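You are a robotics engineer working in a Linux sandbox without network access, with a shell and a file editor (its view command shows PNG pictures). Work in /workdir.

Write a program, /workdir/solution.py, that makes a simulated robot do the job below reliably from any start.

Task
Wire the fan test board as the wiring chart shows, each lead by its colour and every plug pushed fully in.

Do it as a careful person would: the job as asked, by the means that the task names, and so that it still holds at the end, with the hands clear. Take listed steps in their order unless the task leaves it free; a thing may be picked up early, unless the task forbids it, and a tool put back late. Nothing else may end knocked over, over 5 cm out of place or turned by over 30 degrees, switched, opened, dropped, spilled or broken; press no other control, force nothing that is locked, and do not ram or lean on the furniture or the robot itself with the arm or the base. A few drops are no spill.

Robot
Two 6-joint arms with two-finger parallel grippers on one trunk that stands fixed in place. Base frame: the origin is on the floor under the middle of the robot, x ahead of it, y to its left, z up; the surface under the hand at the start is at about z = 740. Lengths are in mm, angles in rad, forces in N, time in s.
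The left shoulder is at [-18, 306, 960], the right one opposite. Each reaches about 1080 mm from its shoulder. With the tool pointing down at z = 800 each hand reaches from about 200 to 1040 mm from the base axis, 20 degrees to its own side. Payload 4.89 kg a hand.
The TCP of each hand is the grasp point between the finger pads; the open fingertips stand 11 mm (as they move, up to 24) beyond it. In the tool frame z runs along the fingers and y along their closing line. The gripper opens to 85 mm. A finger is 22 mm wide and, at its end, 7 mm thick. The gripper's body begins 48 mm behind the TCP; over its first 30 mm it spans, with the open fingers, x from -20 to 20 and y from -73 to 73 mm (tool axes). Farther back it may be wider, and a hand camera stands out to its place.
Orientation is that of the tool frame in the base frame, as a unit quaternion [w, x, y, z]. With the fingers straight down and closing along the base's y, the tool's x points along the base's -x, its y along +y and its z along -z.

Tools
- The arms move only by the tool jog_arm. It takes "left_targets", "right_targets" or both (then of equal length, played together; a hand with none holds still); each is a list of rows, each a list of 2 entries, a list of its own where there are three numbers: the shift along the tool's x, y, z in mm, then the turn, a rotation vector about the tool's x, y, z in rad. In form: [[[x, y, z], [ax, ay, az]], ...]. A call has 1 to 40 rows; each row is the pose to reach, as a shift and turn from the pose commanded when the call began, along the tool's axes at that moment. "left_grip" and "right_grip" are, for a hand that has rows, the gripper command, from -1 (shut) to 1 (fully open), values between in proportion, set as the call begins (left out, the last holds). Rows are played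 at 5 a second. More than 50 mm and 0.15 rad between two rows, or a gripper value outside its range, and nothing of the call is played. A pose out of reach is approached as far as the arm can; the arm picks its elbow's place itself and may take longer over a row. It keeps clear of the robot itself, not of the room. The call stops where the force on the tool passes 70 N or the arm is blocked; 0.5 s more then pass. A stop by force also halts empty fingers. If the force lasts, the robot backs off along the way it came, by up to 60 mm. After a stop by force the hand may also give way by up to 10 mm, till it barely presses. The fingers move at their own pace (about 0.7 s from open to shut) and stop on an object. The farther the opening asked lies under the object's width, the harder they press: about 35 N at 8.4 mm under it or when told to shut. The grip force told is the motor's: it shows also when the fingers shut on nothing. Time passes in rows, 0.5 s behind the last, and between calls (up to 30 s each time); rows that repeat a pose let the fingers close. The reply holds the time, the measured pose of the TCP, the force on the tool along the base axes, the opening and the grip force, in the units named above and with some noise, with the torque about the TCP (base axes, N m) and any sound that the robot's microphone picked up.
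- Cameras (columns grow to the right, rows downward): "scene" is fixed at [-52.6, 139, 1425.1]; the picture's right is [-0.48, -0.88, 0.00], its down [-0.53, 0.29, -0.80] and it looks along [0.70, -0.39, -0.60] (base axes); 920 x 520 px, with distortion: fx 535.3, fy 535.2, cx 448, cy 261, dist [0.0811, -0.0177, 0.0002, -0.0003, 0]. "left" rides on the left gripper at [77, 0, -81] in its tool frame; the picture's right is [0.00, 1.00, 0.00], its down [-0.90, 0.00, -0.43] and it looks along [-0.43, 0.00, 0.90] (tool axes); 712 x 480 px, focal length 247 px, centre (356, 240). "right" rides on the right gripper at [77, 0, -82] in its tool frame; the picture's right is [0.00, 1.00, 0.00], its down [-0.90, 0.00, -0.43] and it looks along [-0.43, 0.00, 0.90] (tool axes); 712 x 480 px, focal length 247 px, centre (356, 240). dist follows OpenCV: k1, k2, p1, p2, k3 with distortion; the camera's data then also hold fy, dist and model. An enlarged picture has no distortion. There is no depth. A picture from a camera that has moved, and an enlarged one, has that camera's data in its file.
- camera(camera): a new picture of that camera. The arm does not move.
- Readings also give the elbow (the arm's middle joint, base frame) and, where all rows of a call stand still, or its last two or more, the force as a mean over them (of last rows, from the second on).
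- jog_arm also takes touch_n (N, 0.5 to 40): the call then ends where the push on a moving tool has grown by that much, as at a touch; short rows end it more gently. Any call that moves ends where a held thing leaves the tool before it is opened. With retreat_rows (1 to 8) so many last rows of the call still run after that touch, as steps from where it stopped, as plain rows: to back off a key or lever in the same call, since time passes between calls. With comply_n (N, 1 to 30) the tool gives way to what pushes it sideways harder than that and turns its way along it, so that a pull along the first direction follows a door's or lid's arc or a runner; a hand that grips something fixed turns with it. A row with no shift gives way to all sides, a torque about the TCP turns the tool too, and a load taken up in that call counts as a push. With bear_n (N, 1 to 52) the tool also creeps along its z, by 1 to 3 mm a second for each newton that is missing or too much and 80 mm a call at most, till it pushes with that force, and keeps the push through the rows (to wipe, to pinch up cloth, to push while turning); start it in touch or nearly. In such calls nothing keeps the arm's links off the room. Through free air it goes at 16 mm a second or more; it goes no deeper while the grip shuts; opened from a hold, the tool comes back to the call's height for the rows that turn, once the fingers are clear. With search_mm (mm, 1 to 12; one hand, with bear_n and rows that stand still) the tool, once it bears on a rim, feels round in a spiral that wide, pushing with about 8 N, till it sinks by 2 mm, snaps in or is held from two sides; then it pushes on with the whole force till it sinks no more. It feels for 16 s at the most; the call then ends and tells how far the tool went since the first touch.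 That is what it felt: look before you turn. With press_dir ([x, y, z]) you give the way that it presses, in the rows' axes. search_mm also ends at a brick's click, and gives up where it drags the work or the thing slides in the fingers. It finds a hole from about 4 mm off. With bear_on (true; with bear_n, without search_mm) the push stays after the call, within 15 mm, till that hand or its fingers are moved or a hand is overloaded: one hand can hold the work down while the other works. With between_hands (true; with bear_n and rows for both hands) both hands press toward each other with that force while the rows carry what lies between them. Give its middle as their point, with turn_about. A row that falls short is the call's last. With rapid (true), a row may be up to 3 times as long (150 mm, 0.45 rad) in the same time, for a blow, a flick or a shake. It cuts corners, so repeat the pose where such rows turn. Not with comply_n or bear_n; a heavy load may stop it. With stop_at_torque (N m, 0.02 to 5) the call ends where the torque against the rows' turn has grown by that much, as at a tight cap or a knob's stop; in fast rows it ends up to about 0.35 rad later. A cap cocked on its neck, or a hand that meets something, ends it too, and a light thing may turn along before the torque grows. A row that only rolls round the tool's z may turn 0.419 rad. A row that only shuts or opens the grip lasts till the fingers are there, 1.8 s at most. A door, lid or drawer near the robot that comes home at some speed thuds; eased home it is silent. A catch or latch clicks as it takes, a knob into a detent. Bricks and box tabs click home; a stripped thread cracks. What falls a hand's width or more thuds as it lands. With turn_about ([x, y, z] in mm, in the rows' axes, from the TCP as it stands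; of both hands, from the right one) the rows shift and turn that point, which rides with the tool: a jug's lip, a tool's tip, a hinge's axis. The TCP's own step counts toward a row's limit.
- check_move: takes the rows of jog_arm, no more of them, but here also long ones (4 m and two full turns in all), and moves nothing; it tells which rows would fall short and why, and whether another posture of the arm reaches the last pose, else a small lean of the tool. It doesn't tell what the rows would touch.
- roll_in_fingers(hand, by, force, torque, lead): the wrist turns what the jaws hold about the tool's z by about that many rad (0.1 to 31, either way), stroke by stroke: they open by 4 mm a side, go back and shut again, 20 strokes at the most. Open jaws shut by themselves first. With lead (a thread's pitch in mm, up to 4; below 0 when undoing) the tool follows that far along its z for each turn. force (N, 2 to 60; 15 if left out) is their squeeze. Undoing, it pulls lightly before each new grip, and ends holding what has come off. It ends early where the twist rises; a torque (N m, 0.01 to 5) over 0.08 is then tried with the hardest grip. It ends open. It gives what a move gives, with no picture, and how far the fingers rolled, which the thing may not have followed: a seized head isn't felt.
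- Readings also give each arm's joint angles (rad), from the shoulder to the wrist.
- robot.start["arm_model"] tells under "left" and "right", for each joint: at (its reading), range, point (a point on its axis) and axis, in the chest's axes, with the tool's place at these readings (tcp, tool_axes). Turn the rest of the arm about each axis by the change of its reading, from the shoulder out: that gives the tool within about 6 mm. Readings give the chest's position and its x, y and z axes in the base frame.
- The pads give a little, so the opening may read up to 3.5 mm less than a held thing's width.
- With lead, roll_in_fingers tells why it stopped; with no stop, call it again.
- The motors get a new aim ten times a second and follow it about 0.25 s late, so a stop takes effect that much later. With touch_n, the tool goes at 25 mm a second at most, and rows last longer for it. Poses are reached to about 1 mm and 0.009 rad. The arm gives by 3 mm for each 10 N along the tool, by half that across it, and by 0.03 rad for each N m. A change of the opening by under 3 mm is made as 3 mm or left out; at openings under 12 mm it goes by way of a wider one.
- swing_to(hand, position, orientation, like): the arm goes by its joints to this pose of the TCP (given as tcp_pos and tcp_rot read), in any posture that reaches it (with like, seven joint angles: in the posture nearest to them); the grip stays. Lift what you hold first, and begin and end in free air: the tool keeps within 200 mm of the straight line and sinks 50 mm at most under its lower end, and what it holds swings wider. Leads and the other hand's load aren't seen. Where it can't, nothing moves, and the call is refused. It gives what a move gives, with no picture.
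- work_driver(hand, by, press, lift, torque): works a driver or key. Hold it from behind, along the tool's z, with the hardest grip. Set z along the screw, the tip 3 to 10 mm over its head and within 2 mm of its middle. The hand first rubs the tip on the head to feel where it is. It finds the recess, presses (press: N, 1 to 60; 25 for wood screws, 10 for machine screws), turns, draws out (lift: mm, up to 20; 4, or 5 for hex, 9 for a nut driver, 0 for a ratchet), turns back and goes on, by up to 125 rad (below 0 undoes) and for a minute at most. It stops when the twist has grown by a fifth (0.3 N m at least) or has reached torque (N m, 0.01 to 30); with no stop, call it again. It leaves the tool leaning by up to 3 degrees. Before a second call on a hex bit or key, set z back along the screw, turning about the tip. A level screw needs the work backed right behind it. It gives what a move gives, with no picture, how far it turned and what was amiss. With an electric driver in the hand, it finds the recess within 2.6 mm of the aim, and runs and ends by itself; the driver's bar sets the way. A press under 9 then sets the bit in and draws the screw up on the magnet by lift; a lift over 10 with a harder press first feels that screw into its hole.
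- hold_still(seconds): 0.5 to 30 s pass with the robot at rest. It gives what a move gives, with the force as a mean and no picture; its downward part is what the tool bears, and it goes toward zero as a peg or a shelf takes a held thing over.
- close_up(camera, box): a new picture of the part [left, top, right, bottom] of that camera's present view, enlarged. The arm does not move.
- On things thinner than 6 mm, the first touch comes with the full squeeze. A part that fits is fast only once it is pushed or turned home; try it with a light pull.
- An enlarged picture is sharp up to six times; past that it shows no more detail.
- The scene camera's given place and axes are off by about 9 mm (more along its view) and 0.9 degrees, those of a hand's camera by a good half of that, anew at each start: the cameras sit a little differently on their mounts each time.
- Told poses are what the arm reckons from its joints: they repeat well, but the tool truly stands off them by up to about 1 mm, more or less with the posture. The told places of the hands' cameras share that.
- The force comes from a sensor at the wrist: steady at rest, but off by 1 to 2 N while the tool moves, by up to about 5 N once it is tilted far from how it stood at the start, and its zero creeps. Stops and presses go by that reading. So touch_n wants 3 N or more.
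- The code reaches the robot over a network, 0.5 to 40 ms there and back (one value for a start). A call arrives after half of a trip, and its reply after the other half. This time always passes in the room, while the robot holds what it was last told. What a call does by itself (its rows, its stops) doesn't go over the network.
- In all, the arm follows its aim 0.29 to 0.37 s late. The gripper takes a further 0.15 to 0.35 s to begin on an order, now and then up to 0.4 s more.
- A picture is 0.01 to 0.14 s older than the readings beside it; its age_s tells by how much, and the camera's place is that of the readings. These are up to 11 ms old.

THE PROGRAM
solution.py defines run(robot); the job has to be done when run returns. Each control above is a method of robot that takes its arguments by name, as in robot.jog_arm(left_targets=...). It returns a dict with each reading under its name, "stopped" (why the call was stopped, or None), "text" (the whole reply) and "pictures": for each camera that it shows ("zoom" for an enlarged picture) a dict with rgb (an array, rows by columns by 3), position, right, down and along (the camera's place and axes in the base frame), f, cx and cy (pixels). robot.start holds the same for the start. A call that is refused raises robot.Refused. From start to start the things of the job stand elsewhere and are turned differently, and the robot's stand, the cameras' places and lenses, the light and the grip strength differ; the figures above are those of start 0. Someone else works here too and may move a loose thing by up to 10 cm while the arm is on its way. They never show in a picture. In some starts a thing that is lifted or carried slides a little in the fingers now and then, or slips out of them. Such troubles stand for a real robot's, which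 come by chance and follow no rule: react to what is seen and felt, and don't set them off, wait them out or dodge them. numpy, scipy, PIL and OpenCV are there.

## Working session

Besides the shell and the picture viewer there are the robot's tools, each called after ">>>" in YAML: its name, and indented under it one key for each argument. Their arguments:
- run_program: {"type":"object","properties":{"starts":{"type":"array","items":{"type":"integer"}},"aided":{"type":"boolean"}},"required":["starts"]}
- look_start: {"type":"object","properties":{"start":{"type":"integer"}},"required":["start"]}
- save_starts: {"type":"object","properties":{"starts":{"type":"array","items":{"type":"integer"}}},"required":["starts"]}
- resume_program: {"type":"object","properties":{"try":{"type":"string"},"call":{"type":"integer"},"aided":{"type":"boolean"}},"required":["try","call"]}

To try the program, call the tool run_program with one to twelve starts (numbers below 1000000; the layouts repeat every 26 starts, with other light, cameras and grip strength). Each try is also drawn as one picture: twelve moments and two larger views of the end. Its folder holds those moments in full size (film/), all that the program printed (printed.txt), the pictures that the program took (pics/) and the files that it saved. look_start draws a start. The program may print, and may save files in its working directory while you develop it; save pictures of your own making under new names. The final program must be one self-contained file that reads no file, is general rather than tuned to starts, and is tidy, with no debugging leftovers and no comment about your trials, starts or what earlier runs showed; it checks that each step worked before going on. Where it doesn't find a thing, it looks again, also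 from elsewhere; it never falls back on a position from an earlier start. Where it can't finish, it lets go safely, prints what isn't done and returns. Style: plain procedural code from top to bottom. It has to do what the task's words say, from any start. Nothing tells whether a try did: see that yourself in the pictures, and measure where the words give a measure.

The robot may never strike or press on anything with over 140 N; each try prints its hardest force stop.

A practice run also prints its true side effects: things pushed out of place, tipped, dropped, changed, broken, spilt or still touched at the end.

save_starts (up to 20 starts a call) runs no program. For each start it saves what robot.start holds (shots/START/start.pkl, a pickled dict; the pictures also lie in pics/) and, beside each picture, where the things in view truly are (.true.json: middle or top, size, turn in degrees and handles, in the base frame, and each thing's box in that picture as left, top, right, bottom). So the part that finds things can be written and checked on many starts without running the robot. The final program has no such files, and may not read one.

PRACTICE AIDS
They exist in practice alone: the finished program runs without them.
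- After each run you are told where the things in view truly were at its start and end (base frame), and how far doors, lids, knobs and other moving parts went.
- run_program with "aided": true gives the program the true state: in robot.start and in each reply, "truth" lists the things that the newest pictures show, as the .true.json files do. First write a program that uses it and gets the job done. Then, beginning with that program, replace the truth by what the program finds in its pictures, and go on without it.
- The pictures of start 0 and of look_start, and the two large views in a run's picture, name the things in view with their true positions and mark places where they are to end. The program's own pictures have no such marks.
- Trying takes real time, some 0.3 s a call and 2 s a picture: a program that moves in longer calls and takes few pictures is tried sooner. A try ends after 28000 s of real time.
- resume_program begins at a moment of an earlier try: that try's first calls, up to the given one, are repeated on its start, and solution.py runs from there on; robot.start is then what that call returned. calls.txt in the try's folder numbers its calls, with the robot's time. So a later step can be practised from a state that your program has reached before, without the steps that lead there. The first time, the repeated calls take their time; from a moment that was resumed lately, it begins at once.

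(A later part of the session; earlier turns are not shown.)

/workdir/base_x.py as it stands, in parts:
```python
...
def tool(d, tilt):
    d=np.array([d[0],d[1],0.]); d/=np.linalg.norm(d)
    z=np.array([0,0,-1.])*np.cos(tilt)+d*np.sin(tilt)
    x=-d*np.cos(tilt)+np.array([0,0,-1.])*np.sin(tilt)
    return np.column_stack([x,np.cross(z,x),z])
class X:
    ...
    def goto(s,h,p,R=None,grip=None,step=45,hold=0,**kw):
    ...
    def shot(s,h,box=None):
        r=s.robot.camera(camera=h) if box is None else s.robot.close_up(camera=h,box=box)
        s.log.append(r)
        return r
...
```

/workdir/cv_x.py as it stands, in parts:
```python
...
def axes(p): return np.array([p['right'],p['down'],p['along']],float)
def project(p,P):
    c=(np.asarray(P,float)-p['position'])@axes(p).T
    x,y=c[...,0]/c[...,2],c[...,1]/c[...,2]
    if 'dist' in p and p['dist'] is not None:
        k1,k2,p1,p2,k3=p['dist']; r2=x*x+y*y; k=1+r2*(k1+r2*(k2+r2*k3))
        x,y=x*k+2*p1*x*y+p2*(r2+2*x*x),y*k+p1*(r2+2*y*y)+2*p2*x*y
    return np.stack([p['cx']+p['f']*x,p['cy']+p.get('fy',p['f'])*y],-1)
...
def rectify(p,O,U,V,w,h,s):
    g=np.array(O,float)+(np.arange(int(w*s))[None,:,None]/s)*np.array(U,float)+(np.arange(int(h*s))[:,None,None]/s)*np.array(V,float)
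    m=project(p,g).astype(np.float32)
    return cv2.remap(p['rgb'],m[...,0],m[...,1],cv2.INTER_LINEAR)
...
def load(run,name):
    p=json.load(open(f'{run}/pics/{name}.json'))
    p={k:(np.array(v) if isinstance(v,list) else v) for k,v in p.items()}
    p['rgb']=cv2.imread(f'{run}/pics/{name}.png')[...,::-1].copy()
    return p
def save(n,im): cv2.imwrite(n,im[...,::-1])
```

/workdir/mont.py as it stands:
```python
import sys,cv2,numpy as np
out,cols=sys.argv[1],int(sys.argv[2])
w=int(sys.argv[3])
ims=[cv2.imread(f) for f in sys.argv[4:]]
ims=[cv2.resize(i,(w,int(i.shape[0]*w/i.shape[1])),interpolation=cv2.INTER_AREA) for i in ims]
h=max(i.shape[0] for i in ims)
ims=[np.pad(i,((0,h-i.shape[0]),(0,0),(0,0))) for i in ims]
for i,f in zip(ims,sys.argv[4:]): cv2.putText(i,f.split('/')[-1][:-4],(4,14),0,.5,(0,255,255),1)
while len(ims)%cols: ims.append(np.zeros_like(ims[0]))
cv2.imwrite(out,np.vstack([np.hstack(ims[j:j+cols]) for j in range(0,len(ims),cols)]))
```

>>> run_program:
  starts: [0]

```text
start 0: the program ran to its end; ended at 41 s after 50 calls; force stops 0; side effects: board blue lead a is still touched; picture: runs/005_start0/film.png
truly, at the start (base frame, mm): brown test lead middle [706.0, -64.0, 744.0]; brown test plug middle [679.0, -181.0, 746.0], turned 155.0 degrees; brown test plug middle [620.0, -154.0, 746.0], turned 144.0 degrees; blue test lead middle [437.0, -94.0, 743.0]; blue test plug middle [471.0, -210.0, 746.0], turned -175.0 degrees; blue test plug middle [424.0, -215.0, 746.0], turned -175.0 degrees; white test lead middle [894.0, -167.0, 743.0]; white test plug middle [938.0, -279.0, 746.0], turned -170.0 degrees; white test plug middle [891.0, -287.0, 746.0], turned -170.0 degrees; yellow test lead middle [687.0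, -135.0, 744.0]; yellow test plug middle [686.0, -258.0, 746.0], turned 170.0 degrees; yellow test plug middle [636.0, -244.0, 746.0], turned 165.0 degrees; red test lead middle [754.0, -175.0, 743.0]; red test plug middle [800.0, -276.0, 746.0], turned -151.0 degrees; red test plug middle [758.0, -299.0, 746.0], turned -152.0 degrees; green test lead middle [619.0, -180.0, 743.0]
truly, at the end (base frame, mm): brown test lead middle [706.0, -64.0, 744.0]; brown test plug middle [679.0, -181.0, 746.0], turned 155.0 degrees; brown test plug middle [620.0, -154.0, 746.0], turned 144.0 degrees; blue test lead middle [438.0, -96.0, 757.0]; blue test plug middle [471.0, -210.0, 796.0], turned -175.0 degrees; blue test plug middle [424.0, -215.0, 746.0], turned -175.0 degrees; white test lead middle [894.0, -167.0, 743.0]; yellow test lead middle [687.0, -135.0, 744.0]; yellow test plug middle [686.0, -258.0, 746.0], turned 170.0 degrees; yellow test plug middle [636.0, -244.0, 746.0], turned 165.0 degrees; red test lead middle [754.0, -175.0, 743.0]; red test plug middle [800.0, -276.0, 746.0], turned -151.0 degrees; red test plug middle [758.0, -299.0, 746.0], turned -152.0 degrees; green test lead middle [619.0, -180.0, 743.0]; green test plug middle [589.0, -297.0, 746.0], turned 154.0 degrees; green test plug middle [546.0, -276.0, 746.0], turned 154.0 degrees
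 450 -200 1000] at [450.4, -200.3, 1000.5] F [-0.1, 1.0, -0.7] T [-0.17, -0.01, 0.03] open 85.1 0.1 None []
9.5 right to [ 480 -270  860] at [480.3, -270.2, 859.8] F [-0.4, 2.8, -2.5] T [-0.52, -0.05, 0.05] open 85.1 0.0 None []
11.6 right to [ 520 -280  850] at [519.7, -279.7, 849.9] F [0.5, 1.3, -1.2] T [-0.23, 0.11, 0.03] open 85.1 0.1 None []
14.4 right to [ 560 -280  850] at [559.8, -280.3, 850.0] F [-1.3, 1.3, -2.1] T [-0.27, -0.24, 0.04] open 85.1 0.1 None []
16.4 right to [ 640 -250  930] at [640.1, -249.8, 929.8] F [-0.7, -0.1, -0.9] T [0.0, -0.11, 0.01] open 85.1 0.1 None []
18.4 right to [ 700 -280  830] at [700.2, -280.0, 829.7] F [-0.4, 2.9, -2.9] T [-0.58, -0.03, 0.05] open 85.1 0.0 None []
20.6 right to [ 760 -280  850] at [760.3, -280.3, 850.0] F [-1.1, 1.4, -1.0] T [-0.23, -0.17, 0.01] open 85.1 0.0 None []
23.3 right to [ 820 -280  850] at [819.6, -280.1, 849.7] F [0.5, 1.0, -1.2] T [-0.17, 0.11, 0.03] open 85.1 0.0 None []
25.1 right to [ 820 -310  830] at [820.0, -310.3, 829.7] F [0.2, 1.0, -1.3] T [-0.18, 0.04, 0.01] open 85.1 0.1 None []
26.9 right to [ 640 -310  830] at [639.8, -310.0, 829.7] F [0.4, 0.6, -0.7] T [-0.1, 0.06, 0.0] open 85.1 0.1 None []
28.7 right to [ 470 -310  830] at [469.4, -310.4, 829.4] F [0.0, 1.5, -1.0] T [-0.22, 0.0, 0.02] open 85.1 0.0 None []
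30.0 right to [ 470 -250  900] at [470.1, -249.8, 900.5] F [-0.3, 1.2, -1.6] T [-0.22, -0.03, 0.0] open 85.1 0.1 None []
31.9 right to [ 470.3 -202.4  826.8] at [469.9, -202.8, 827.2] F [-0.8, 1.8, -1.2] T [-0.3, -0.12, 0.05] open 30.4 0.0 None []
35.4 right to [ 470.3 -202.4  763.8] at [470.4, -202.9, 765.7] F [-0.2, 0.9, -0.5] T [-0.14, 0.0, 0.03] open 30.4 0.2 stopped in row 2 (right hand): the force on the tool changed by as much as was asked; the commanded pose now lies on the row's line, as far along as the tool got ["stopped in row 2 (right hand): the force on the tool changed by as much as was asked; the commanded pose now lies on the row's line, as far along as the tool got"]
36.4 right to None at [470.4, -202.9, 765.7] F [-0.4, 0.8, -0.7] T [-0.14, -0.05, 0.05] open 30.4 0.1 None []
37.5 right to [ 470.3 -202.4  766.8] at [470.3, -202.8, 766.7] F [0.5, 0.8, -1.4] T [-0.18, 0.07, -0.01] open 30.4 0.0 None []
39.4 right to [ 470.3 -202.4  766.8] at [470.3, -202.8, 766.7] F [0.5, 0.8, -1.2] T [-0.17, 0.05, -0.01] open 12.0 34.5 None []
40.8 right to [ 470.3 -202.4  816.8] at [469.8, -201.9, 816.9] F [-0.1, 1.7, -1.5] T [-0.3, -0.01, 0.01] open 12.0 34.5 None []
```

```bash
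cd /workdir; d=$(ls -d runs/* | tail -1); echo $d; cd $d/pics; ls *.png | tr '\n' ' '; python3 /workdir/mont.py /workdir/v/a.png 2 712 $(ls *.png | tail -10)
```

```text
runs/005_start0
000_left.png 000_right.png 000_scene.png 006_right.png 007_zoom.png 009_right.png 010_zoom.png 013_right.png 014_zoom.png 016_right.png 017_zoom.png 019_right.png 020_zoom.png 023_right.png 024_zoom.png 026_right.png 027_zoom.png 029_right.png 030_zoom.png 033_right.png 034_zoom.png 036_right.png 037_zoom.png 041_right.png 042_zoom.png 047_right.png 048_zoom.png 050_right.png 051_zoom.png 053_right.png 054_zoom.png 055_scene.png 056_zoom.png 
```

View /workdir/v/a.png

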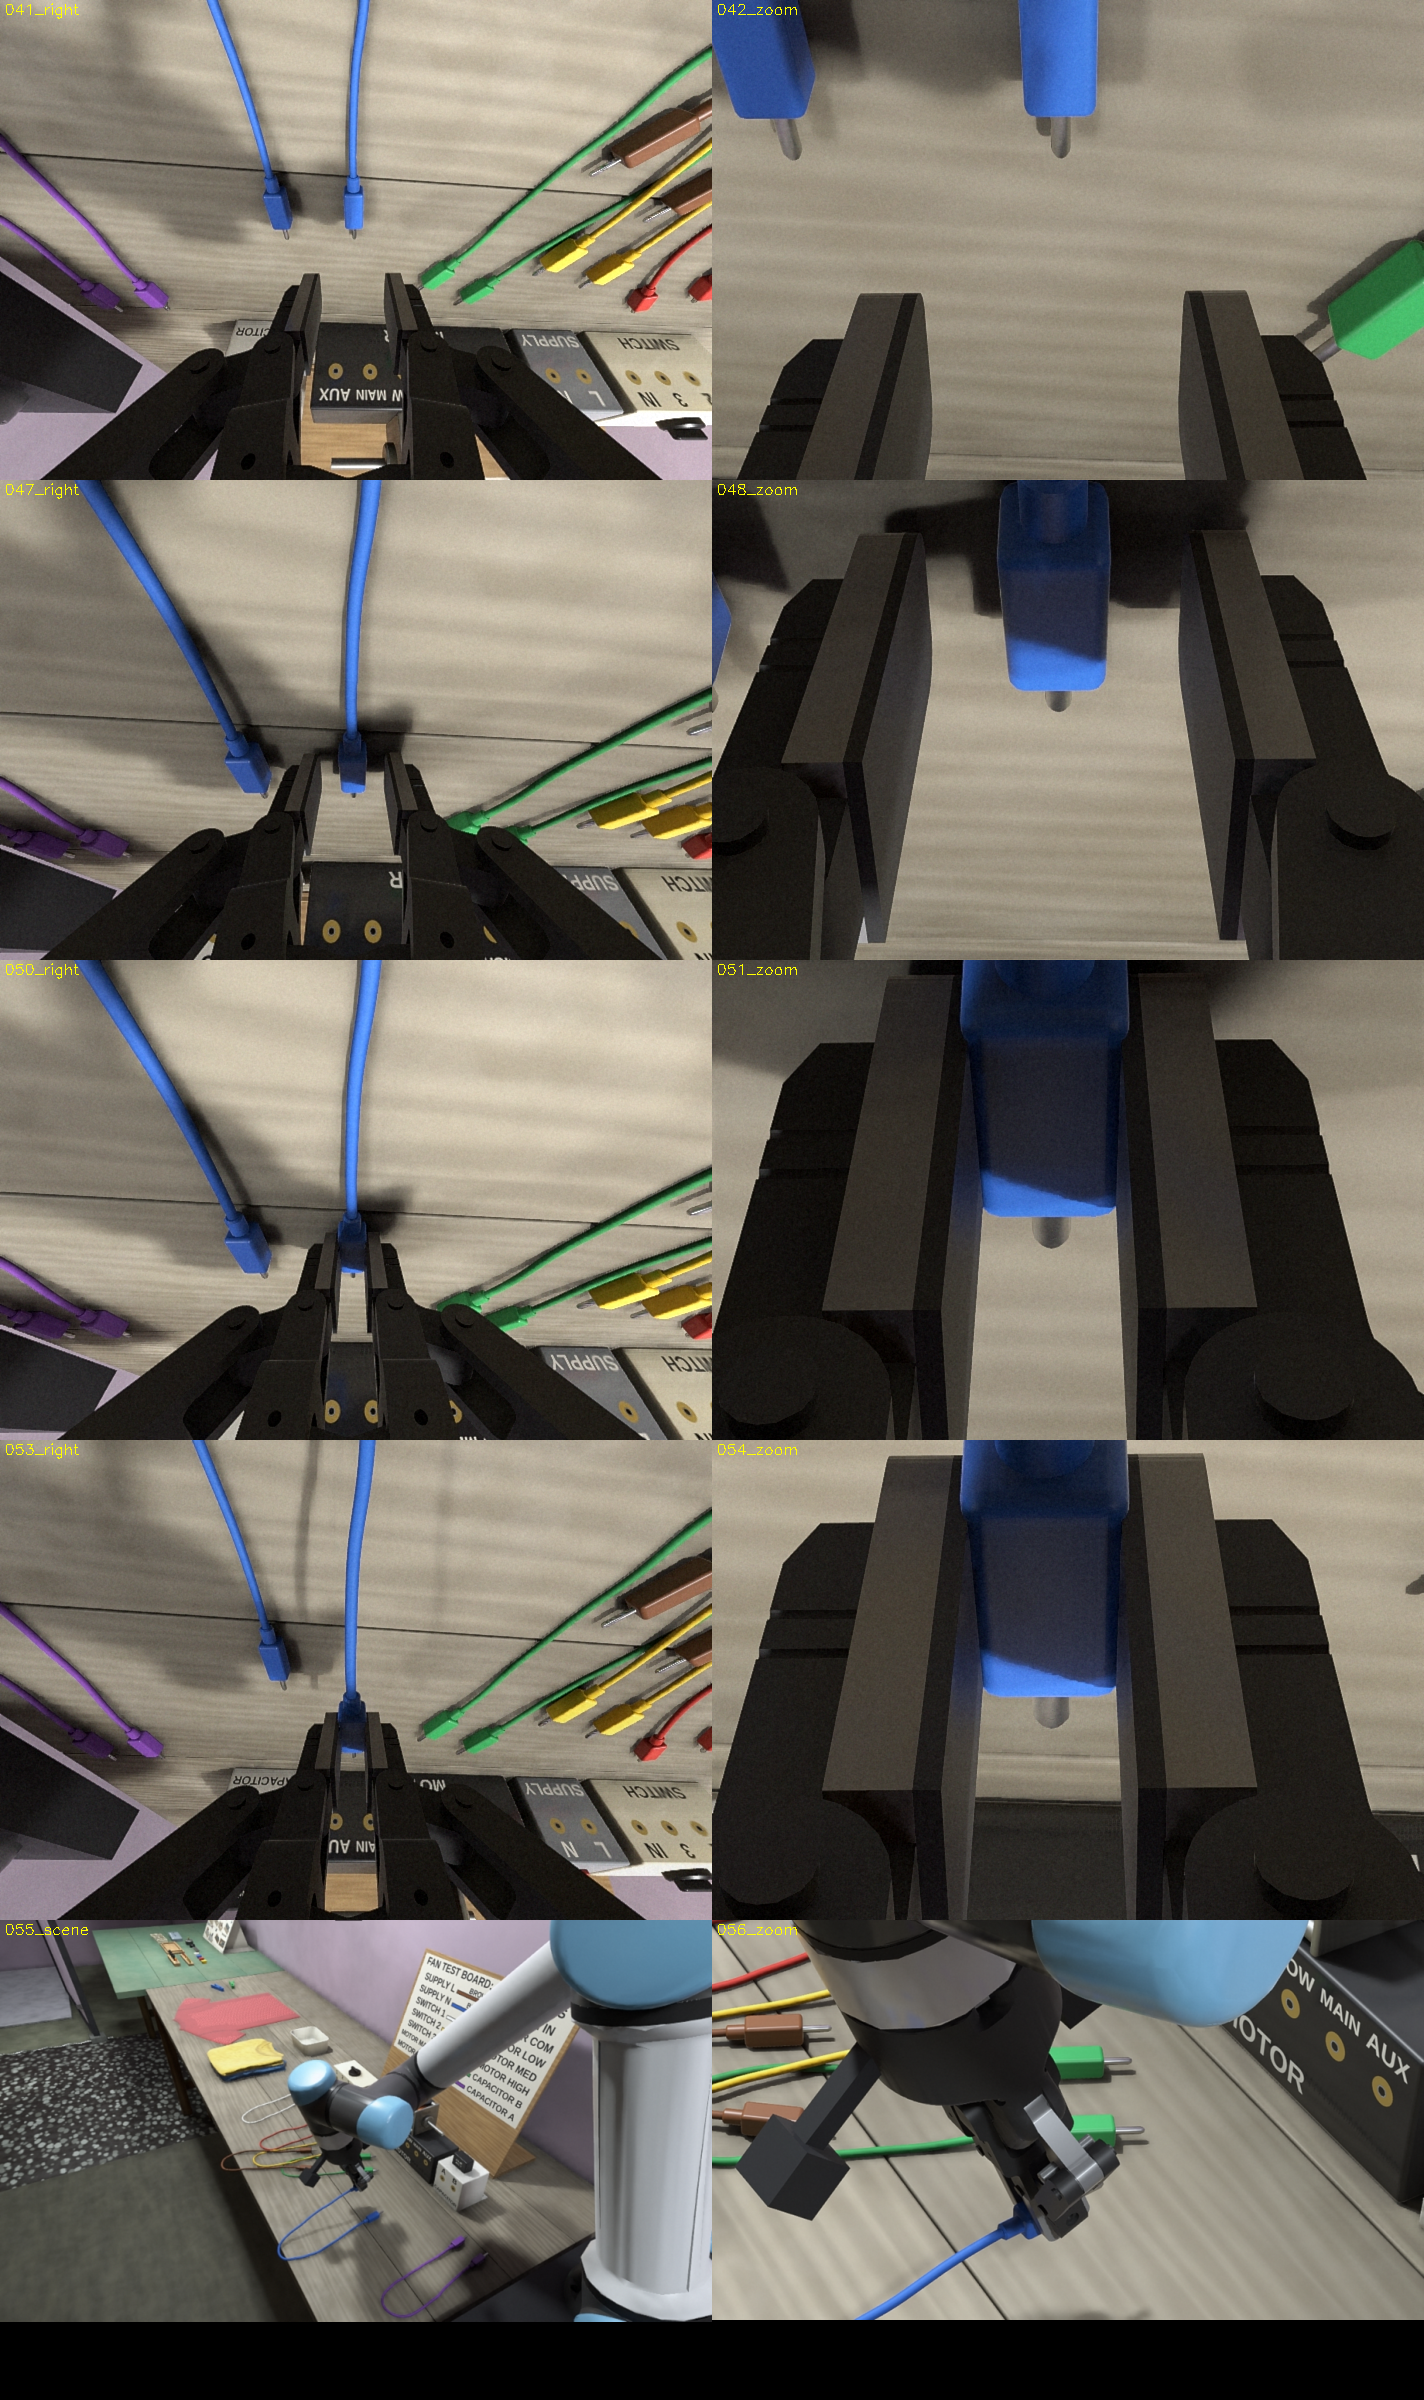

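```bash
cd /workdir; cat > ba_x.py <<'EOF'
from cv_x import *
from scipy.optimize import least_squares
from scipy.spatial.transform import Rotation as Rot
import glob
def rings(p,O,U,V,w,h,s=4):
    im=rectify(p,O,U,V,w,h,s).astype(np.float32)
    y=((im[...,0]+im[...,1])/2-im[...,2])/(im.sum(2)/3+20)
    r=np.hypot(*np.mgrid[-10*s:10*s+1,-10*s:10*s+1])/s
    T=cv2.GaussianBlur(((r>2.6)&(r<7.3)).astype(np.float32),(0,0),1)
    c=cv2.matchTemplate(y,T,cv2.TM_CCOEFF_NORMED)
    out=[]
    mx=cv2.dilate(c,np.ones((41,41)))
    for i,j in zip(*np.nonzero((c==mx)&(c>.85))):
        if not(0<i<c.shape[0]-1 and 0<j<c.shape[1]-1): continue
        di=.5*(c[i-1,j]-c[i+1,j])/(c[i-1,j]-2*c[i,j]+c[i+1,j]); dj=.5*(c[i,j-1]-c[i,j+1])/(c[i,j-1]-2*c[i,j]+c[i,j+1])
        out.append((np.array(O)+np.array(U)*((j+dj)/s+10)+np.array(V)*((i+di)/s+10),c[i,j]))
    return out
pics=[]
for r,n in (('runs/004_start0',99),('runs/005_start0',20)):
    L=pickle.load(open(r+'/log.pkl','rb'))[:n]
    pics+=[list(l['pictures'].values())[0] for l in L if 'scene' not in l['pictures']]
obs=[]
for k,p in enumerate(pics):
    for P,c in rings(p,[920,-368.5,825],[-1,0,0],[0,0,-1],580,60):
        obs.append((k,P,project(p,P),c))
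xs=np.array(sorted(o[1][0] for o in obs))
cl=[g.mean() for g in np.split(xs,np.nonzero(np.diff(xs)>12)[0]+1)]
print(len(obs),np.round(cl,1))
cl=np.array(cl)
idx=[np.argmin(abs(cl-o[1][0])) for o in obs]
def fix(p,v):
    A=axes(p); q=dict(p); q['position']=p['position']+v[:3]@A
    q['right'],q['down'],q['along']=Rot.from_rotvec(v[3:6]).as_matrix().T@A
    q['cx']=p['cx']+v[6];q['cy']=p['cy']+v[7]; q['f']=p['f']*(1+v[8])
    return q
def res(v):
    S=v[9:].reshape(-1,3); F=[fix(p,v) for p in pics]
    return np.concatenate([(project(F[k],S[i])-uv)/F[k]['f']*np.linalg.norm(S[i]-F[k]['position']) for (k,P,uv,c),i in zip(obs,idx)]+[v[:3]*.02,v[3:6]*5])
v0=np.r_[np.zeros(9),np.array([[x,-368,796] for x in cl]).ravel()]
s=least_squares(res,v0,loss='soft_l1',f_scale=.3,x_scale='jac')
np.set_printoptions(precision=3,suppress=True)
print(s.x[:9]); S=s.x[9:].reshape(-1,3); print(S); print(np.diff(S[:,0])); print(np.std(s.fun))
r=s.fun[:-6].reshape(-1,2)
for k in range(len(pics)):
    m=[i for i,o in enumerate(obs) if o[0]==k]
    if m: print(k,len(m),r[m].mean(0),r[m].std(0),end=' | ')
np.save('fix0.npy',s.x)
EOF
python3 ba_x.py
```

```text
240 [375.  409.1 464.9 498.8 532.7 566.7 600.6 634.9 690.7 725.3 781.  814.9
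 849.  882.8]
[ 1.686  1.111 10.055  0.003  0.     0.007 -0.461 -0.582 -0.005]
[[ 375.957 -375.608  791.752]
 [ 410.12  -375.709  791.892]
 [ 466.264 -375.213  792.228]
 [ 500.33  -375.596  791.894]
 [ 534.272 -375.528  791.784]
 [ 568.265 -375.449  791.967]
 [ 602.385 -375.197  792.085]
 [ 636.389 -375.241  792.057]
 [ 692.335 -375.152  792.165]
 [ 726.384 -375.064  792.161]
 [ 782.357 -375.154  792.151]
 [ 816.258 -374.823  792.356]
 [ 850.243 -374.863  792.309]
 [ 883.87  -374.602  792.527]]
[34.162 56.144 34.066 33.942 33.993 34.12  34.003 55.946 34.048 55.974
 33.901 33.985 33.627]
0.3289639934927303
0 6 [-0.759  0.454] [0.769 0.223] | 1 4 [-0.126  0.327] [0.091 0.215] | 2 9 [-0.268 -0.008] [0.464 0.206] | 3 4 [-0.343  0.321] [0.108 0.075] | 4 11 [-0.277  0.119] [0.293 0.343] | 5 5 [-0.015  0.174] [0.064 0.111] | 6 8 [-0.32   0.156] [0.161 0.183] | 7 4 [-0.253  0.038] [0.068 0.047] | 8 7 [-0.24  -0.293] [0.135 0.208] | 9 4 [-0.424 -0.43 ] [0.163 0.034] | 10 6 [-0.118  0.184] [0.069 0.132] | 11 6 [0.007 0.134] [0.051 0.124] | 12 6 [0.15  0.127] [0.115 0.066] | 13 7 [0.488 0.096] [0.13  0.199] | 14 6 [0.238 0.127] [0.219 0.088] | 15 8 [0.14  0.335] [0.136 0.122] | 16 4 [ 0.629 -0.376] [0.303 0.104] | 17 9 [ 0.59  -0.284] [0.331 0.076] | 18 2 [0.084 0.453] [0.066 0.208] | 19 7 [-0.093  0.869] [0.131 0.183] | 20 7 [-0.018 -0.102] [0.164 0.197] | 21 8 [-0.115 -0.118] [0.212 0.154] | 22 6 [-0.001 -0.156] [0.198 0.111] | 23 6 [-0.061 -0.221] [0.083 0.173] | 24 7 [ 0.252 -0.063] [0.332 0.065] | 25 7 [ 0.368 -0.044] [0.1   0.038] | 26 2 [-0.013 -0.218] [0.1   0.063] | 27 8 [ 0.122 -0.023] [0.152 0.043] | 28 9 [0.204 0.048] [0.207 0.372] | 29 5 [0.121 0.059] [0.169 0.21 ] | 30 6 [-0.116 -0.113] [0.145 0.045] | 31 5 [-0.105 -0.038] [0.083 0.014] | 32 6 [ 0.096 -0.434] [0.089 0.21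 ] | 33 6 [ 0.073 -0.325] [0.068 0.14 ] | 34 6 [0.066 0.056] [0.259 0.089] | 35 3 [-0.156  0.067] [0.046 0.002] | 36 8 [ 0.157 -0.067] [0.218 0.103] | 37 3 [-0.055 -0.052] [0.049 0.045] | 38 6 [-0.144 -0.13 ] [0.242 0.126] | 39 3 [-0.097 -0.107] [0.056 0.038] | 
```

```bash
cd /workdir; cat >> cv_x.py <<'EOF'
from scipy.spatial.transform import Rotation as Rot
def fix(p,v):
    A=axes(p); q=dict(p); q['position']=p['position']+v[:3]@A
    q['right'],q['down'],q['along']=Rot.from_rotvec(v[3:6]).as_matrix().T@A
    q['cx']=p['cx']+v[6];q['cy']=p['cy']+v[7]; q['f']=p['f']*(1+v[8])
    return q
def grid(im,s,step,lab0,sgn=(1,1)):
    im=im.copy()
    for i in range(0,im.shape[1],int(step*s)):
        cv2.line(im,(i,0),(i,8),(255,0,0),1); cv2.putText(im,str(lab0[0]+sgn[0]*int(round(i/s))),(i+2,18),0,.4,(255,0,0),1)
        for j in range(0,im.shape[0],int(step*s)): im[j:j+2,i:i+2]=(255,0,0)
    for j in range(0,im.shape[0],int(step*s)):
        cv2.putText(im,str(lab0[1]+sgn[1]*int(round(j/s))),(2,j+10),0,.4,(255,0,0),1)
    return im
EOF
python3 -c "
from cv_x import *
v=np.load('fix0.npy')
r='runs/005_start0'
a=np.radians(5); d=np.array([np.sin(a),-np.cos(a),0]); n=np.array([-d[1],d[0],0])
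ims=[]
for nm,z in (('041_right',752),('041_right',746),('042_zoom',746),('048_zoom',752),('048_zoom',746)):
    p=fix(load(r,nm),v)
    ims.append(grid(rectify(p,np.array([471,-210,z])-40*d-15*n,n,d,30,80,10),10,5,(-15,-40)))
save('v/a.png',np.hstack(ims))
p=fix(load('runs/004_start0','029_right'),v)
"
```

```text
(no output)
```

View /workdir/v/a.png

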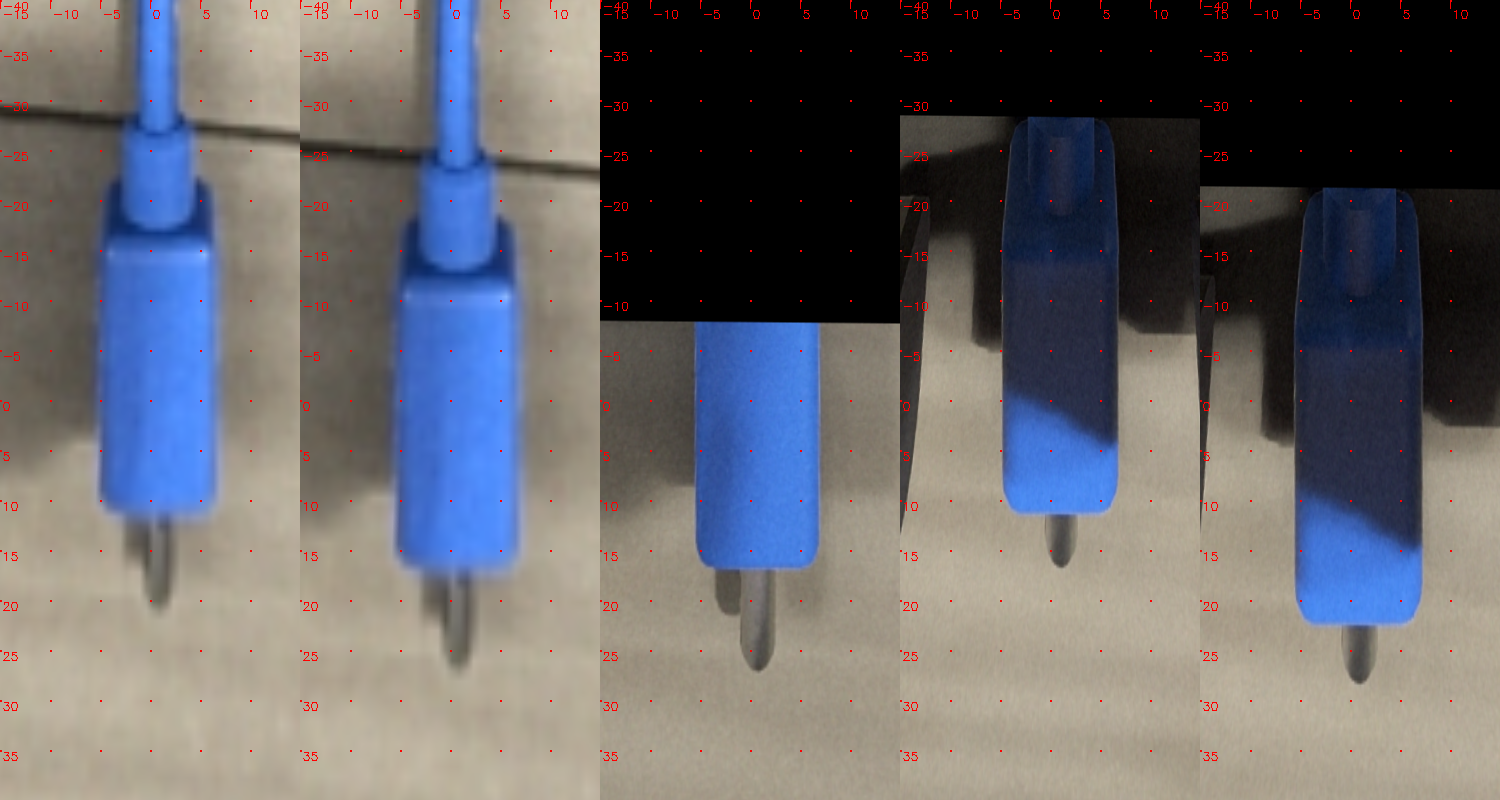

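```bash
cd /workdir; cat base_x.py > solution.py; cat >> solution.py <<'EOF'
def run(robot):
    x=X(robot)
    x.goto('left',[400,400,1150])
    x.goto('right',[450,-200,1100],tool([1,0],0))
    x.goto('right',[450,-200,1000],tool([0,-1],0.3))
    def hd(a): return np.array([np.sin(a),-np.cos(a),0])
    def do(c,yaw,S,off):
        t=0.35
        d=hd(np.radians(yaw)); R=tool(d,t); c=np.array(c,float)
        low=24*np.cos(t)+11*np.sin(t)
        g=c-6*d-R[:,2]*((low-5.5)/np.cos(t))
        x.goto('right',g+[0,0,80],R,grip=-0.45,hold=2)
        x.goto('right',g+[0,0,0],R,hold=2)
        x.goto('right',g,R,grip=-1,hold=3)
        tip=R.T@(c+25.5*d-g)
        x.goto('right',g+[0,0,60],R)
        D=hd(0); R=tool(D,t); S=np.array(S,float)
        P=S-R@tip+off
        x.goto('right',P-10*D,R,hold=3)
        x.shot('right',[296,270,416,350])
        for s in (-2,0,2,4,6,8,10,12,14,16,18,20):
            r=x.goto('right',P+s*D,R,hold=2)
            if s in(0,8,16): x.shot('right',[296,270,416,350])
            if r['stopped'] or r['right_contact_force'][1]>50: break
        p=x.cmd['right'][0]
        x.goto('right',p,R,grip=-0.45,hold=3)
        x.shot('right',[296,270,416,350])
        x.goto('right',p+[0,20,60],R)
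        x.shot('right')
    do([471,-210,746],5,[636.4,-375.2,792],[0,0,0])
    do([424,-215,746],5,[692.3,-375.2,792],[2.5,0,0])
    x.save()
EOF
```

```text
(no output)
```

>>> run_program:
  starts: [0]

```text
start 0: the program ran to its end; ended at 60 s after 53 calls; force stops 0; side effects: none; picture: runs/006_start0/film.png
truly, at the start (base frame, mm): brown test lead middle [706.0, -64.0, 744.0]; brown test plug middle [679.0, -181.0, 746.0], turned 155.0 degrees; brown test plug middle [620.0, -154.0, 746.0], turned 144.0 degrees; blue test lead middle [437.0, -94.0, 743.0]; blue test plug middle [471.0, -210.0, 746.0], turned -175.0 degrees; blue test plug middle [424.0, -215.0, 746.0], turned -175.0 degrees; white test lead middle [894.0, -167.0, 743.0]; white test plug middle [938.0, -279.0, 746.0], turned -170.0 degrees; white test plug middle [891.0, -287.0, 746.0], turned -170.0 degrees; yellow test lead middle [687.0, -135.0, 744.0]; yellow test plug middle [686.0, -258.0, 746.0], turned 170.0 degrees; yellow test plug middle [636.0, -244.0, 746.0], turned 165.0 degrees; red test lead middle [754.0, -175.0, 743.0]; red test plug middle [800.0, -276.0, 746.0], turned -151.0 degrees; red test plug middle [758.0, -299.0, 746.0], turned -152.0 degrees; green test lead middle [619.0, -180.0, 743.0]
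truly, at the end (base frame, mm): brown test lead middle [706.0, -64.0, 744.0]; brown test plug middle [679.0, -181.0, 746.0], turned 155.0 degrees; brown test plug middle [620.0, -154.0, 746.0], turned 144.0 degrees; blue test lead middle [578.0, -215.0, 760.0]; blue test plug middle [636.0, -363.0, 792.0], turned -180.0 degrees; blue test plug middle [413.0, -225.0, 746.0], turned 106.0 degrees; white test lead middle [894.0, -167.0, 743.0]; white test plug middle [938.0, -279.0, 746.0], turned -170.0 degrees; white test plug middle [891.0, -287.0, 746.0], turned -170.0 degrees; yellow test lead middle [687.0, -135.0, 744.0]; yellow test plug middle [686.0, -258.0, 746.0], turned 170.0 degrees; yellow test plug middle [636.0, -244.0, 746.0], turned 165.0 degrees; red test lead middle [754.0, -175.0, 743.0]; red test plug middle [800.0, -276.0, 746.0], turned -151.0 degrees; red test plug middle [758.0, -299.0, 746.0], turned -152.0 degrees; green test lead middle [619.0, -180.0, 743.0]
0 0.0 None []
37.2 right to [ 422.8 -201.5  766.8] at [422.8, -201.4, 770.5] F [-1.5, 0.2, 8.5] T [-0.41, 0.1, 0.05] open 24.3 0.9 None []
39.4 right to [ 422.8 -201.5  766.8] at [425.1, -199.7, 771.7] F [4.4, 3.6, 12.7] T [-0.42, -0.09, 0.07] open 0.0 24.9 None []
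40.3 right to [ 422.8 -201.5  826.8] at [422.5, -202.2, 827.0] F [-0.4, 1.0, -1.3] T [-0.2, -0.03, 0.02] open 0.0 24.9 stopped in row 2 (right hand): the held thing left the tool; the commanded pose is now the measured one ['stopped in row 2 (right hand): the held thing left the tool; the commanded pose is now the measured one']
42.9 right to [ 694.8 -326.1  812.8] at [695.0, -325.7, 812.8] F [0.0, 1.0, -1.3] T [-0.2, 0.01, 0.01] open 0.0 25.9 None []
44.1 right to [ 694.8 -334.1  812.8] at [694.1, -333.9, 812.8] F [-0.4, 1.7, -0.9] T [-0.28, -0.05, 0.03] open 0.0 25.8 None []
45.3 right to [ 694.8 -336.1  812.8] at [694.2, -336.1, 812.9] F [-0.4, 1.7, -1.7] T [-0.32, -0.04, 0.02] open 0.0 25.2 None []
46.5 right to [ 694.8 -338.1  812.8] at [694.7, -337.8, 812.7] F [-0.3, 1.5, -1.1] T [-0.26, -0.03, 0.02] open 0.0 25.9 None []
47.7 right to [ 694.8 -340.1  812.8] at [694.8, -340.0, 813.0] F [0.1, 1.7, -1.6] T [-0.31, 0.03, 0.01] open 0.0 25.9 None []
48.9 right to [ 694.8 -342.1  812.8] at [694.4, -342.0, 812.6] F [-0.3, 1.2, -1.7] T [-0.25, -0.03, 0.03] open 0.0 25.9 None []
50.0 right to [ 694.8 -344.1  812.8] at [695.1, -343.5, 812.8] F [-0.1, 1.9, -2.0] T [-0.36, -0.01, 0.02] open 0.0 25.3 None []
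51.2 right to [ 694.8 -346.1  812.8] at [694.7, -345.6, 812.8] F [-0.1, 1.2, -1.2] T [-0.22, 0.0, 0.01] open 0.0 25.8 None []
52.4 right to [ 694.8 -348.1  812.8] at [694.6, -348.1, 812.7] F [-0.2, 1.3, -1.0] T [-0.22, 0.0, 0.01] open 0.0 26.2 None []
53.6 right to [ 694.8 -350.1  812.8] at [694.6, -350.3, 812.7] F [-0.2, 1.3, -0.9] T [-0.23, 0.0, 0.03] open 0.0 25.6 None []
54.8 right to [ 694.8 -352.1  812.8] at [694.9, -351.6, 812.7] F [-0.5, 2.0, -0.9] T [-0.31, -0.05, 0.04] open 0.0 25.8 None []
56.0 right to [ 694.8 -354.1  812.8] at [695.0, -353.8, 812.7] F [0.0, 1.5, -0.8] T [-0.25, 0.02, 0.01] open 0.0 26.0 None []
57.2 right to [ 694.8 -356.1  812.8] at [694.5, -356.1, 812.7] F [-0.6, 1.9, -0.9] T [-0.3, -0.06, 0.05] open 0.0 25.6 None []
59.0 right to [ 694.8 -356.1  812.8] at [694.5, -356.1, 812.7] F [-0.5, 1.3, -0.7] T [-0.2, -0.06, 0.04] open 22.7 0.1 None []
60.0 right to [ 694.8 -336.1  872.8] at [695.1, -336.1, 872.8] F [0.7, 0.9, -1.5] T [-0.2, 0.09, -0.02] open 22.7 0.1 None []
```

```bash
cd /workdir; d=$(ls -d runs/* | tail -1); echo $d; cd $d/pics; cut -c1-220 ../printed.txt | tail -n +4 | head -24; python3 /workdir/mont.py /workdir/v/a.png 3 560 $(ls *.png | tail -n +4)
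```

```text
runs/006_start0
9.5 right to [ 469.8 -196.5  846.8] at [469.6, -196.5, 846.8] F [-0.3, 1.7, -1.4] T [-0.29, -0.04, 0.03] open 24.0 0.1 None []
10.9 right to [ 469.8 -196.5  766.8] at [469.6, -196.5, 766.7] F [-0.3, 1.5, -0.6] T [-0.23, -0.04, 0.04] open 24.0 0.0 None []
12.9 right to [ 469.8 -196.5  766.8] at [469.5, -196.5, 766.7] F [-0.4, 1.1, -0.8] T [-0.19, -0.05, 0.05] open 12.0 34.5 None []
13.9 right to [ 469.8 -196.5  826.8] at [469.6, -196.5, 827.3] F [0.3, 1.6, -2.0] T [-0.3, 0.04, -0.01] open 12.0 34.8 None []
16.1 right to [ 636.4 -326.1  812.8] at [635.7, -326.3, 812.7] F [-0.4, 1.7, -1.1] T [-0.25, -0.05, 0.04] open 12.0 34.8 None []
17.3 right to [ 636.4 -334.1  812.8] at [636.4, -334.5, 812.7] F [-0.3, 1.1, -1.5] T [-0.21, -0.03, 0.04] open 12.0 34.4 None []
18.5 right to [ 636.4 -336.1  812.8] at [636.4, -336.6, 812.7] F [0.0, 1.6, -1.7] T [-0.29, 0.02, 0.01] open 12.0 35.1 None []
19.7 right to [ 636.4 -338.1  812.8] at [636.0, -337.8, 812.5] F [-2.8, 2.3, -0.9] T [-0.2, 0.04, -0.09] open 12.0 34.6 None []
20.9 right to [ 636.4 -340.1  812.8] at [636.0, -339.6, 812.6] F [-2.7, 3.9, -0.3] T [-0.29, 0.01, -0.06] open 12.0 34.9 None []
22.1 right to [ 636.4 -342.1  812.8] at [635.6, -340.2, 812.9] F [-2.7, 6.7, -0.7] T [-0.16, 0.03, -0.06] open 12.0 34.8 None []
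23.2 right to [ 636.4 -344.1  812.8] at [635.9, -342.6, 813.0] F [-1.0, 4.9, -2.1] T [-0.14, 0.12, -0.06] open 12.0 34.9 None []
24.5 right to [ 636.4 -346.1  812.8] at [635.9, -343.5, 813.1] F [-1.1, 8.6, -2.7] T [-0.18, 0.12, -0.08] open 12.0 34.6 None []
25.6 right to [ 636.4 -348.1  812.8] at [635.8, -344.5, 813.1] F [-1.4, 11.4, -2.3] T [-0.02, 0.2, -0.12] open 12.0 34.7 None []
26.8 right to [ 636.4 -350.1  812.8] at [635.6, -345.4, 813.3] F [-0.6, 13.8, -2.5] T [0.14, 0.12, -0.06] open 12.0 34.5 None []
28.0 right to [ 636.4 -352.1  812.8] at [635.7, -348.1, 813.2] F [-1.9, 12.6, -2.1] T [0.14, 0.06, -0.06] open 12.0 34.7 None []
29.2 right to [ 636.4 -354.1  812.8] at [635.9, -349.8, 813.1] F [-2.8, 13.8, -2.5] T [-0.01, -0.03, -0.02] open 12.0 34.5 None ['heard: snap']
30.4 right to [ 636.4 -356.1  812.8] at [635.9, -349.8, 813.2] F [-2.0, 21.3, -2.8] T [0.01, 0.01, -0.07] open 12.0 35.0 None []
32.6 right to [ 636.4 -356.1  812.8] at [636.0, -349.7, 813.2] F [-0.6, 1.6, -1.3] T [-0.27, -0.05, 0.04] open 24.0 0.1 None []
33.6 right to [ 636.4 -336.1  872.8] at [635.7, -336.4, 872.4] F [-0.1, 1.5, -2.1] T [-0.3, -0.01, 0.02] open 24.0 0.2 None []
35.8 right to [ 422.8 -201.5  846.8] at [422.8, -201.8, 846.6] F [-0.6, 1.8, -1.8] T [-0.32, -0.08, 0.03] open 24.0 0.0 None []
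37.2 right to [ 422.8 -201.5  766.8] at [422.8, -201.4, 770.5] F [-1.5, 0.2, 8.5] T [-0.41, 0.1, 0.05] open 24.3 0.9 None []
39.4 right to [ 422.8 -201.5  766.8] at [425.1, -199.7, 771.7] F [4.4, 3.6, 12.7] T [-0.42, -0.09, 0.07] open 0.0 24.9 None []
40.3 right to [ 422.8 -201.5  826.8] at [422.5, -202.2, 827.0] F [-0.4, 1.0, -1.3] T [-0.2, -0.03, 0.02] open 0.0 24.9 stopped in row 2 (right hand): the held thing left the tool; the commanded pose is now the measured o
42.9 right to [ 694.8 -326.1  812.8] at [695.0, -325.7, 812.8] F [0.0, 1.0, -1.3] T [-0.2, 0.01, 0.01] open 0.0 25.9 None []
```

View /workdir/v/a.png

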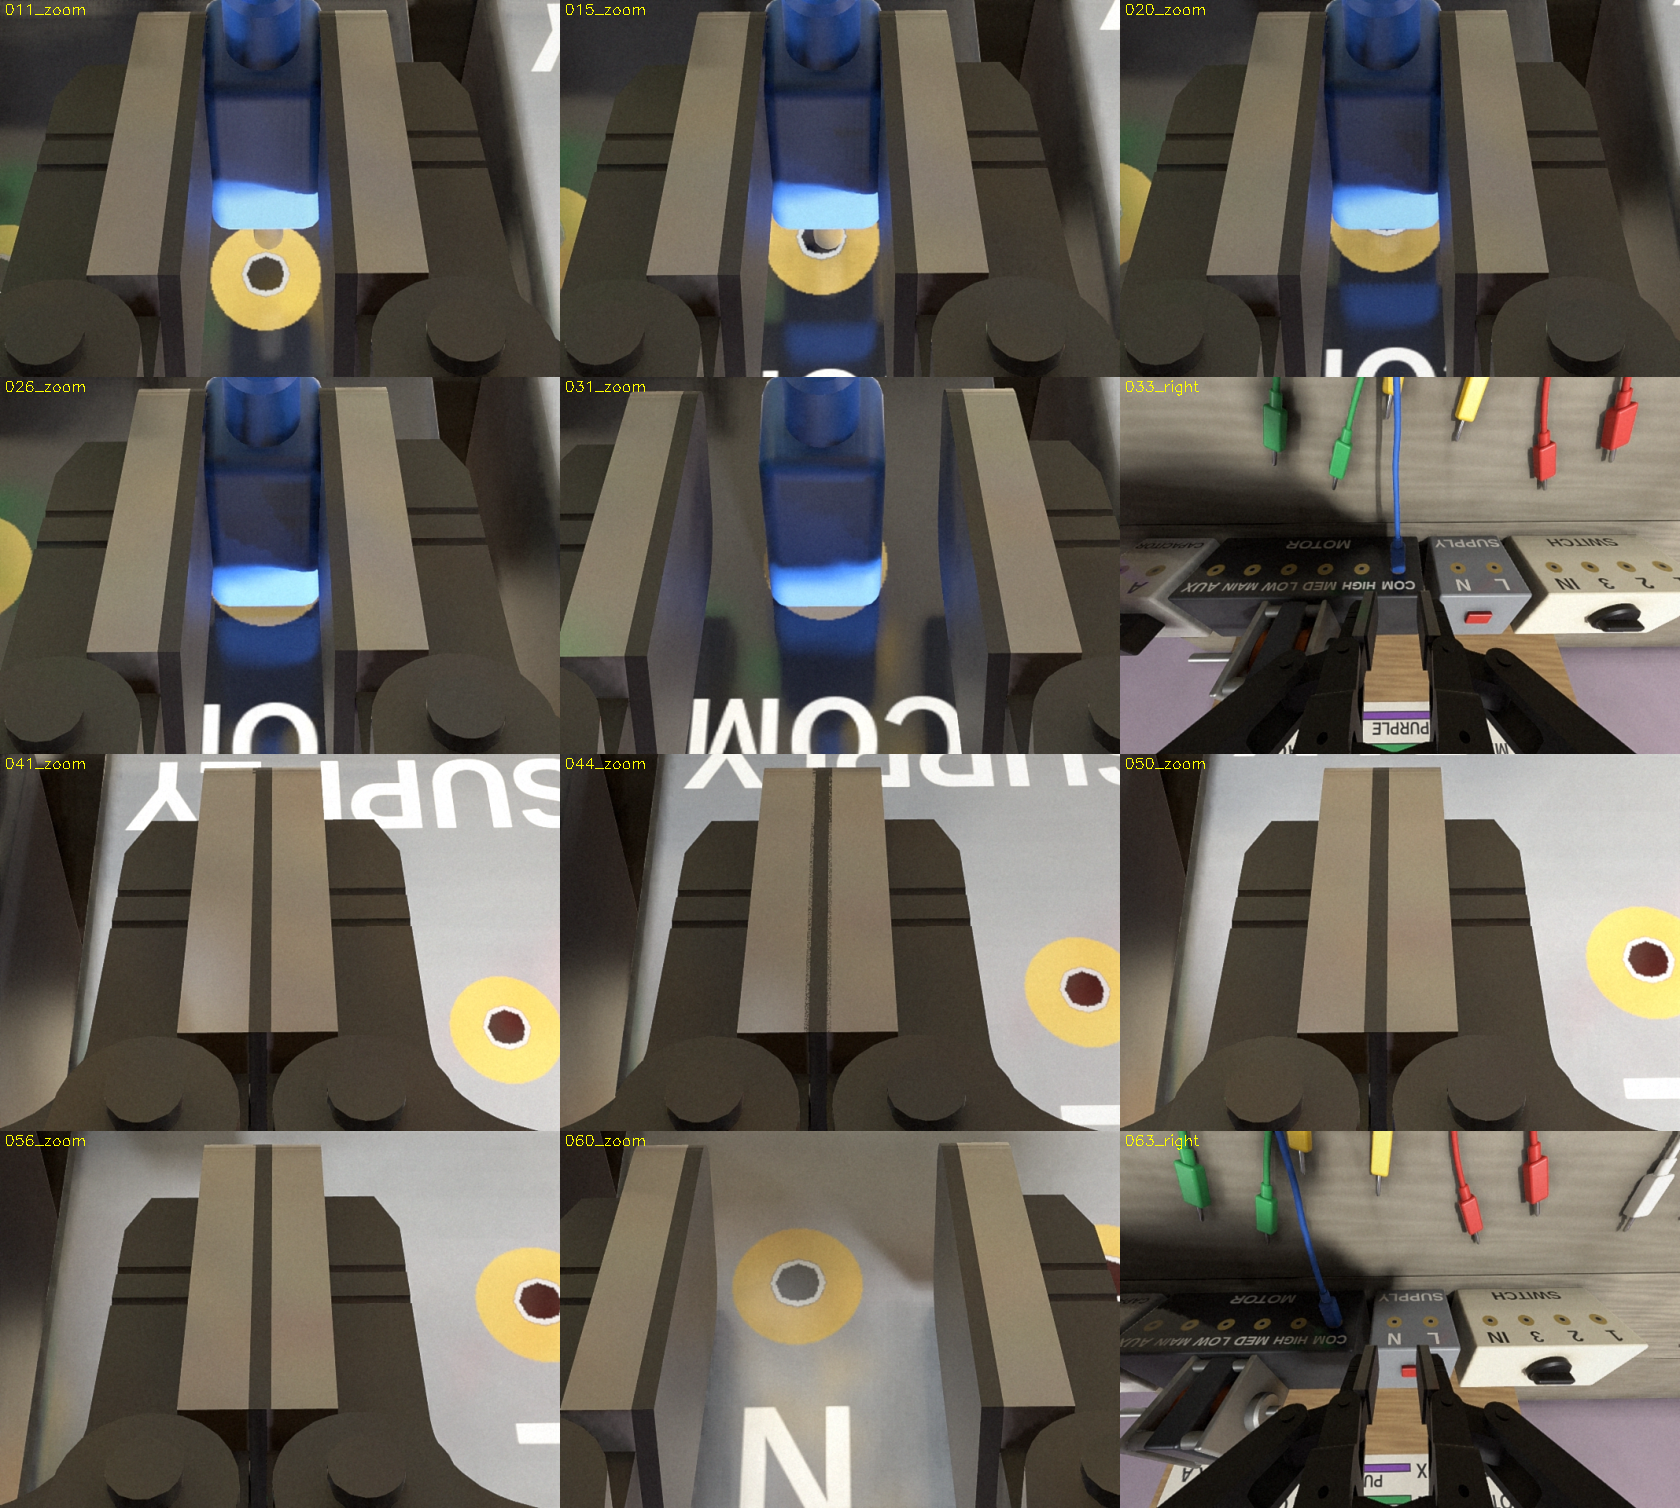

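```bash
cd /workdir; python3 -c "
from cv_x import *
v=np.load('fix0.npy')
# board frame: u=884-x, d=-(y+375)
p=fix(load('runs/004_start0','000_right'),v)
a=grid(rectify(p,[940,-500,820],[-1,0,0],[0,1,0],640,160,2.5),2.5,40,(-56,125),(1,-1))
p=fix(load('runs/003_start0','006_right'),v)
b=grid(rectify(p,[940,-500,820],[-1,0,0],[0,1,0],640,160,2.5),2.5,40,(-56,125),(1,-1))
p=fix(load('runs/004_start0','000_right'),v)
c=grid(rectify(p,[1384,-775,740],[-1,0,0],[0,1,0],1280,850,1.25),1.25,100,(-500,400),(1,-1))
save('v/a.png',np.vstack([a,b,c]))
"
python3 -c "
import json
for i in range(26):
    t=json.load(open(f'/workdir/shots/{i}/pics/000_scene.true.json'))['things']
    print(i,min(x['foot_top_z'][0] for x in t if 'foot_top_z' in x),[ (x['tilt'],x['foot_top_z'][1]) for x in t if 'tilt' in x and x['tilt']<88],end='; ')
"
```

```text
0 740.0 []; 1 740.0 []; 2 740.0 []; 3 740.0 []; 4 740.0 []; 5 740.0 []; 6 740.0 []; 7 740.0 []; 8 740.0 []; 9 740.0 []; 10 740.0 []; 11 740.0 []; 12 740.0 []; 13 740.0 []; 14 740.0 []; 15 740.0 []; 16 739.0 []; 17 740.0 []; 18 740.0 []; 19 740.0 []; 20 739.0 []; 21 740.0 []; 22 740.0 []; 23 740.0 []; 24 740.0 []; 25 740.0 []; 
```

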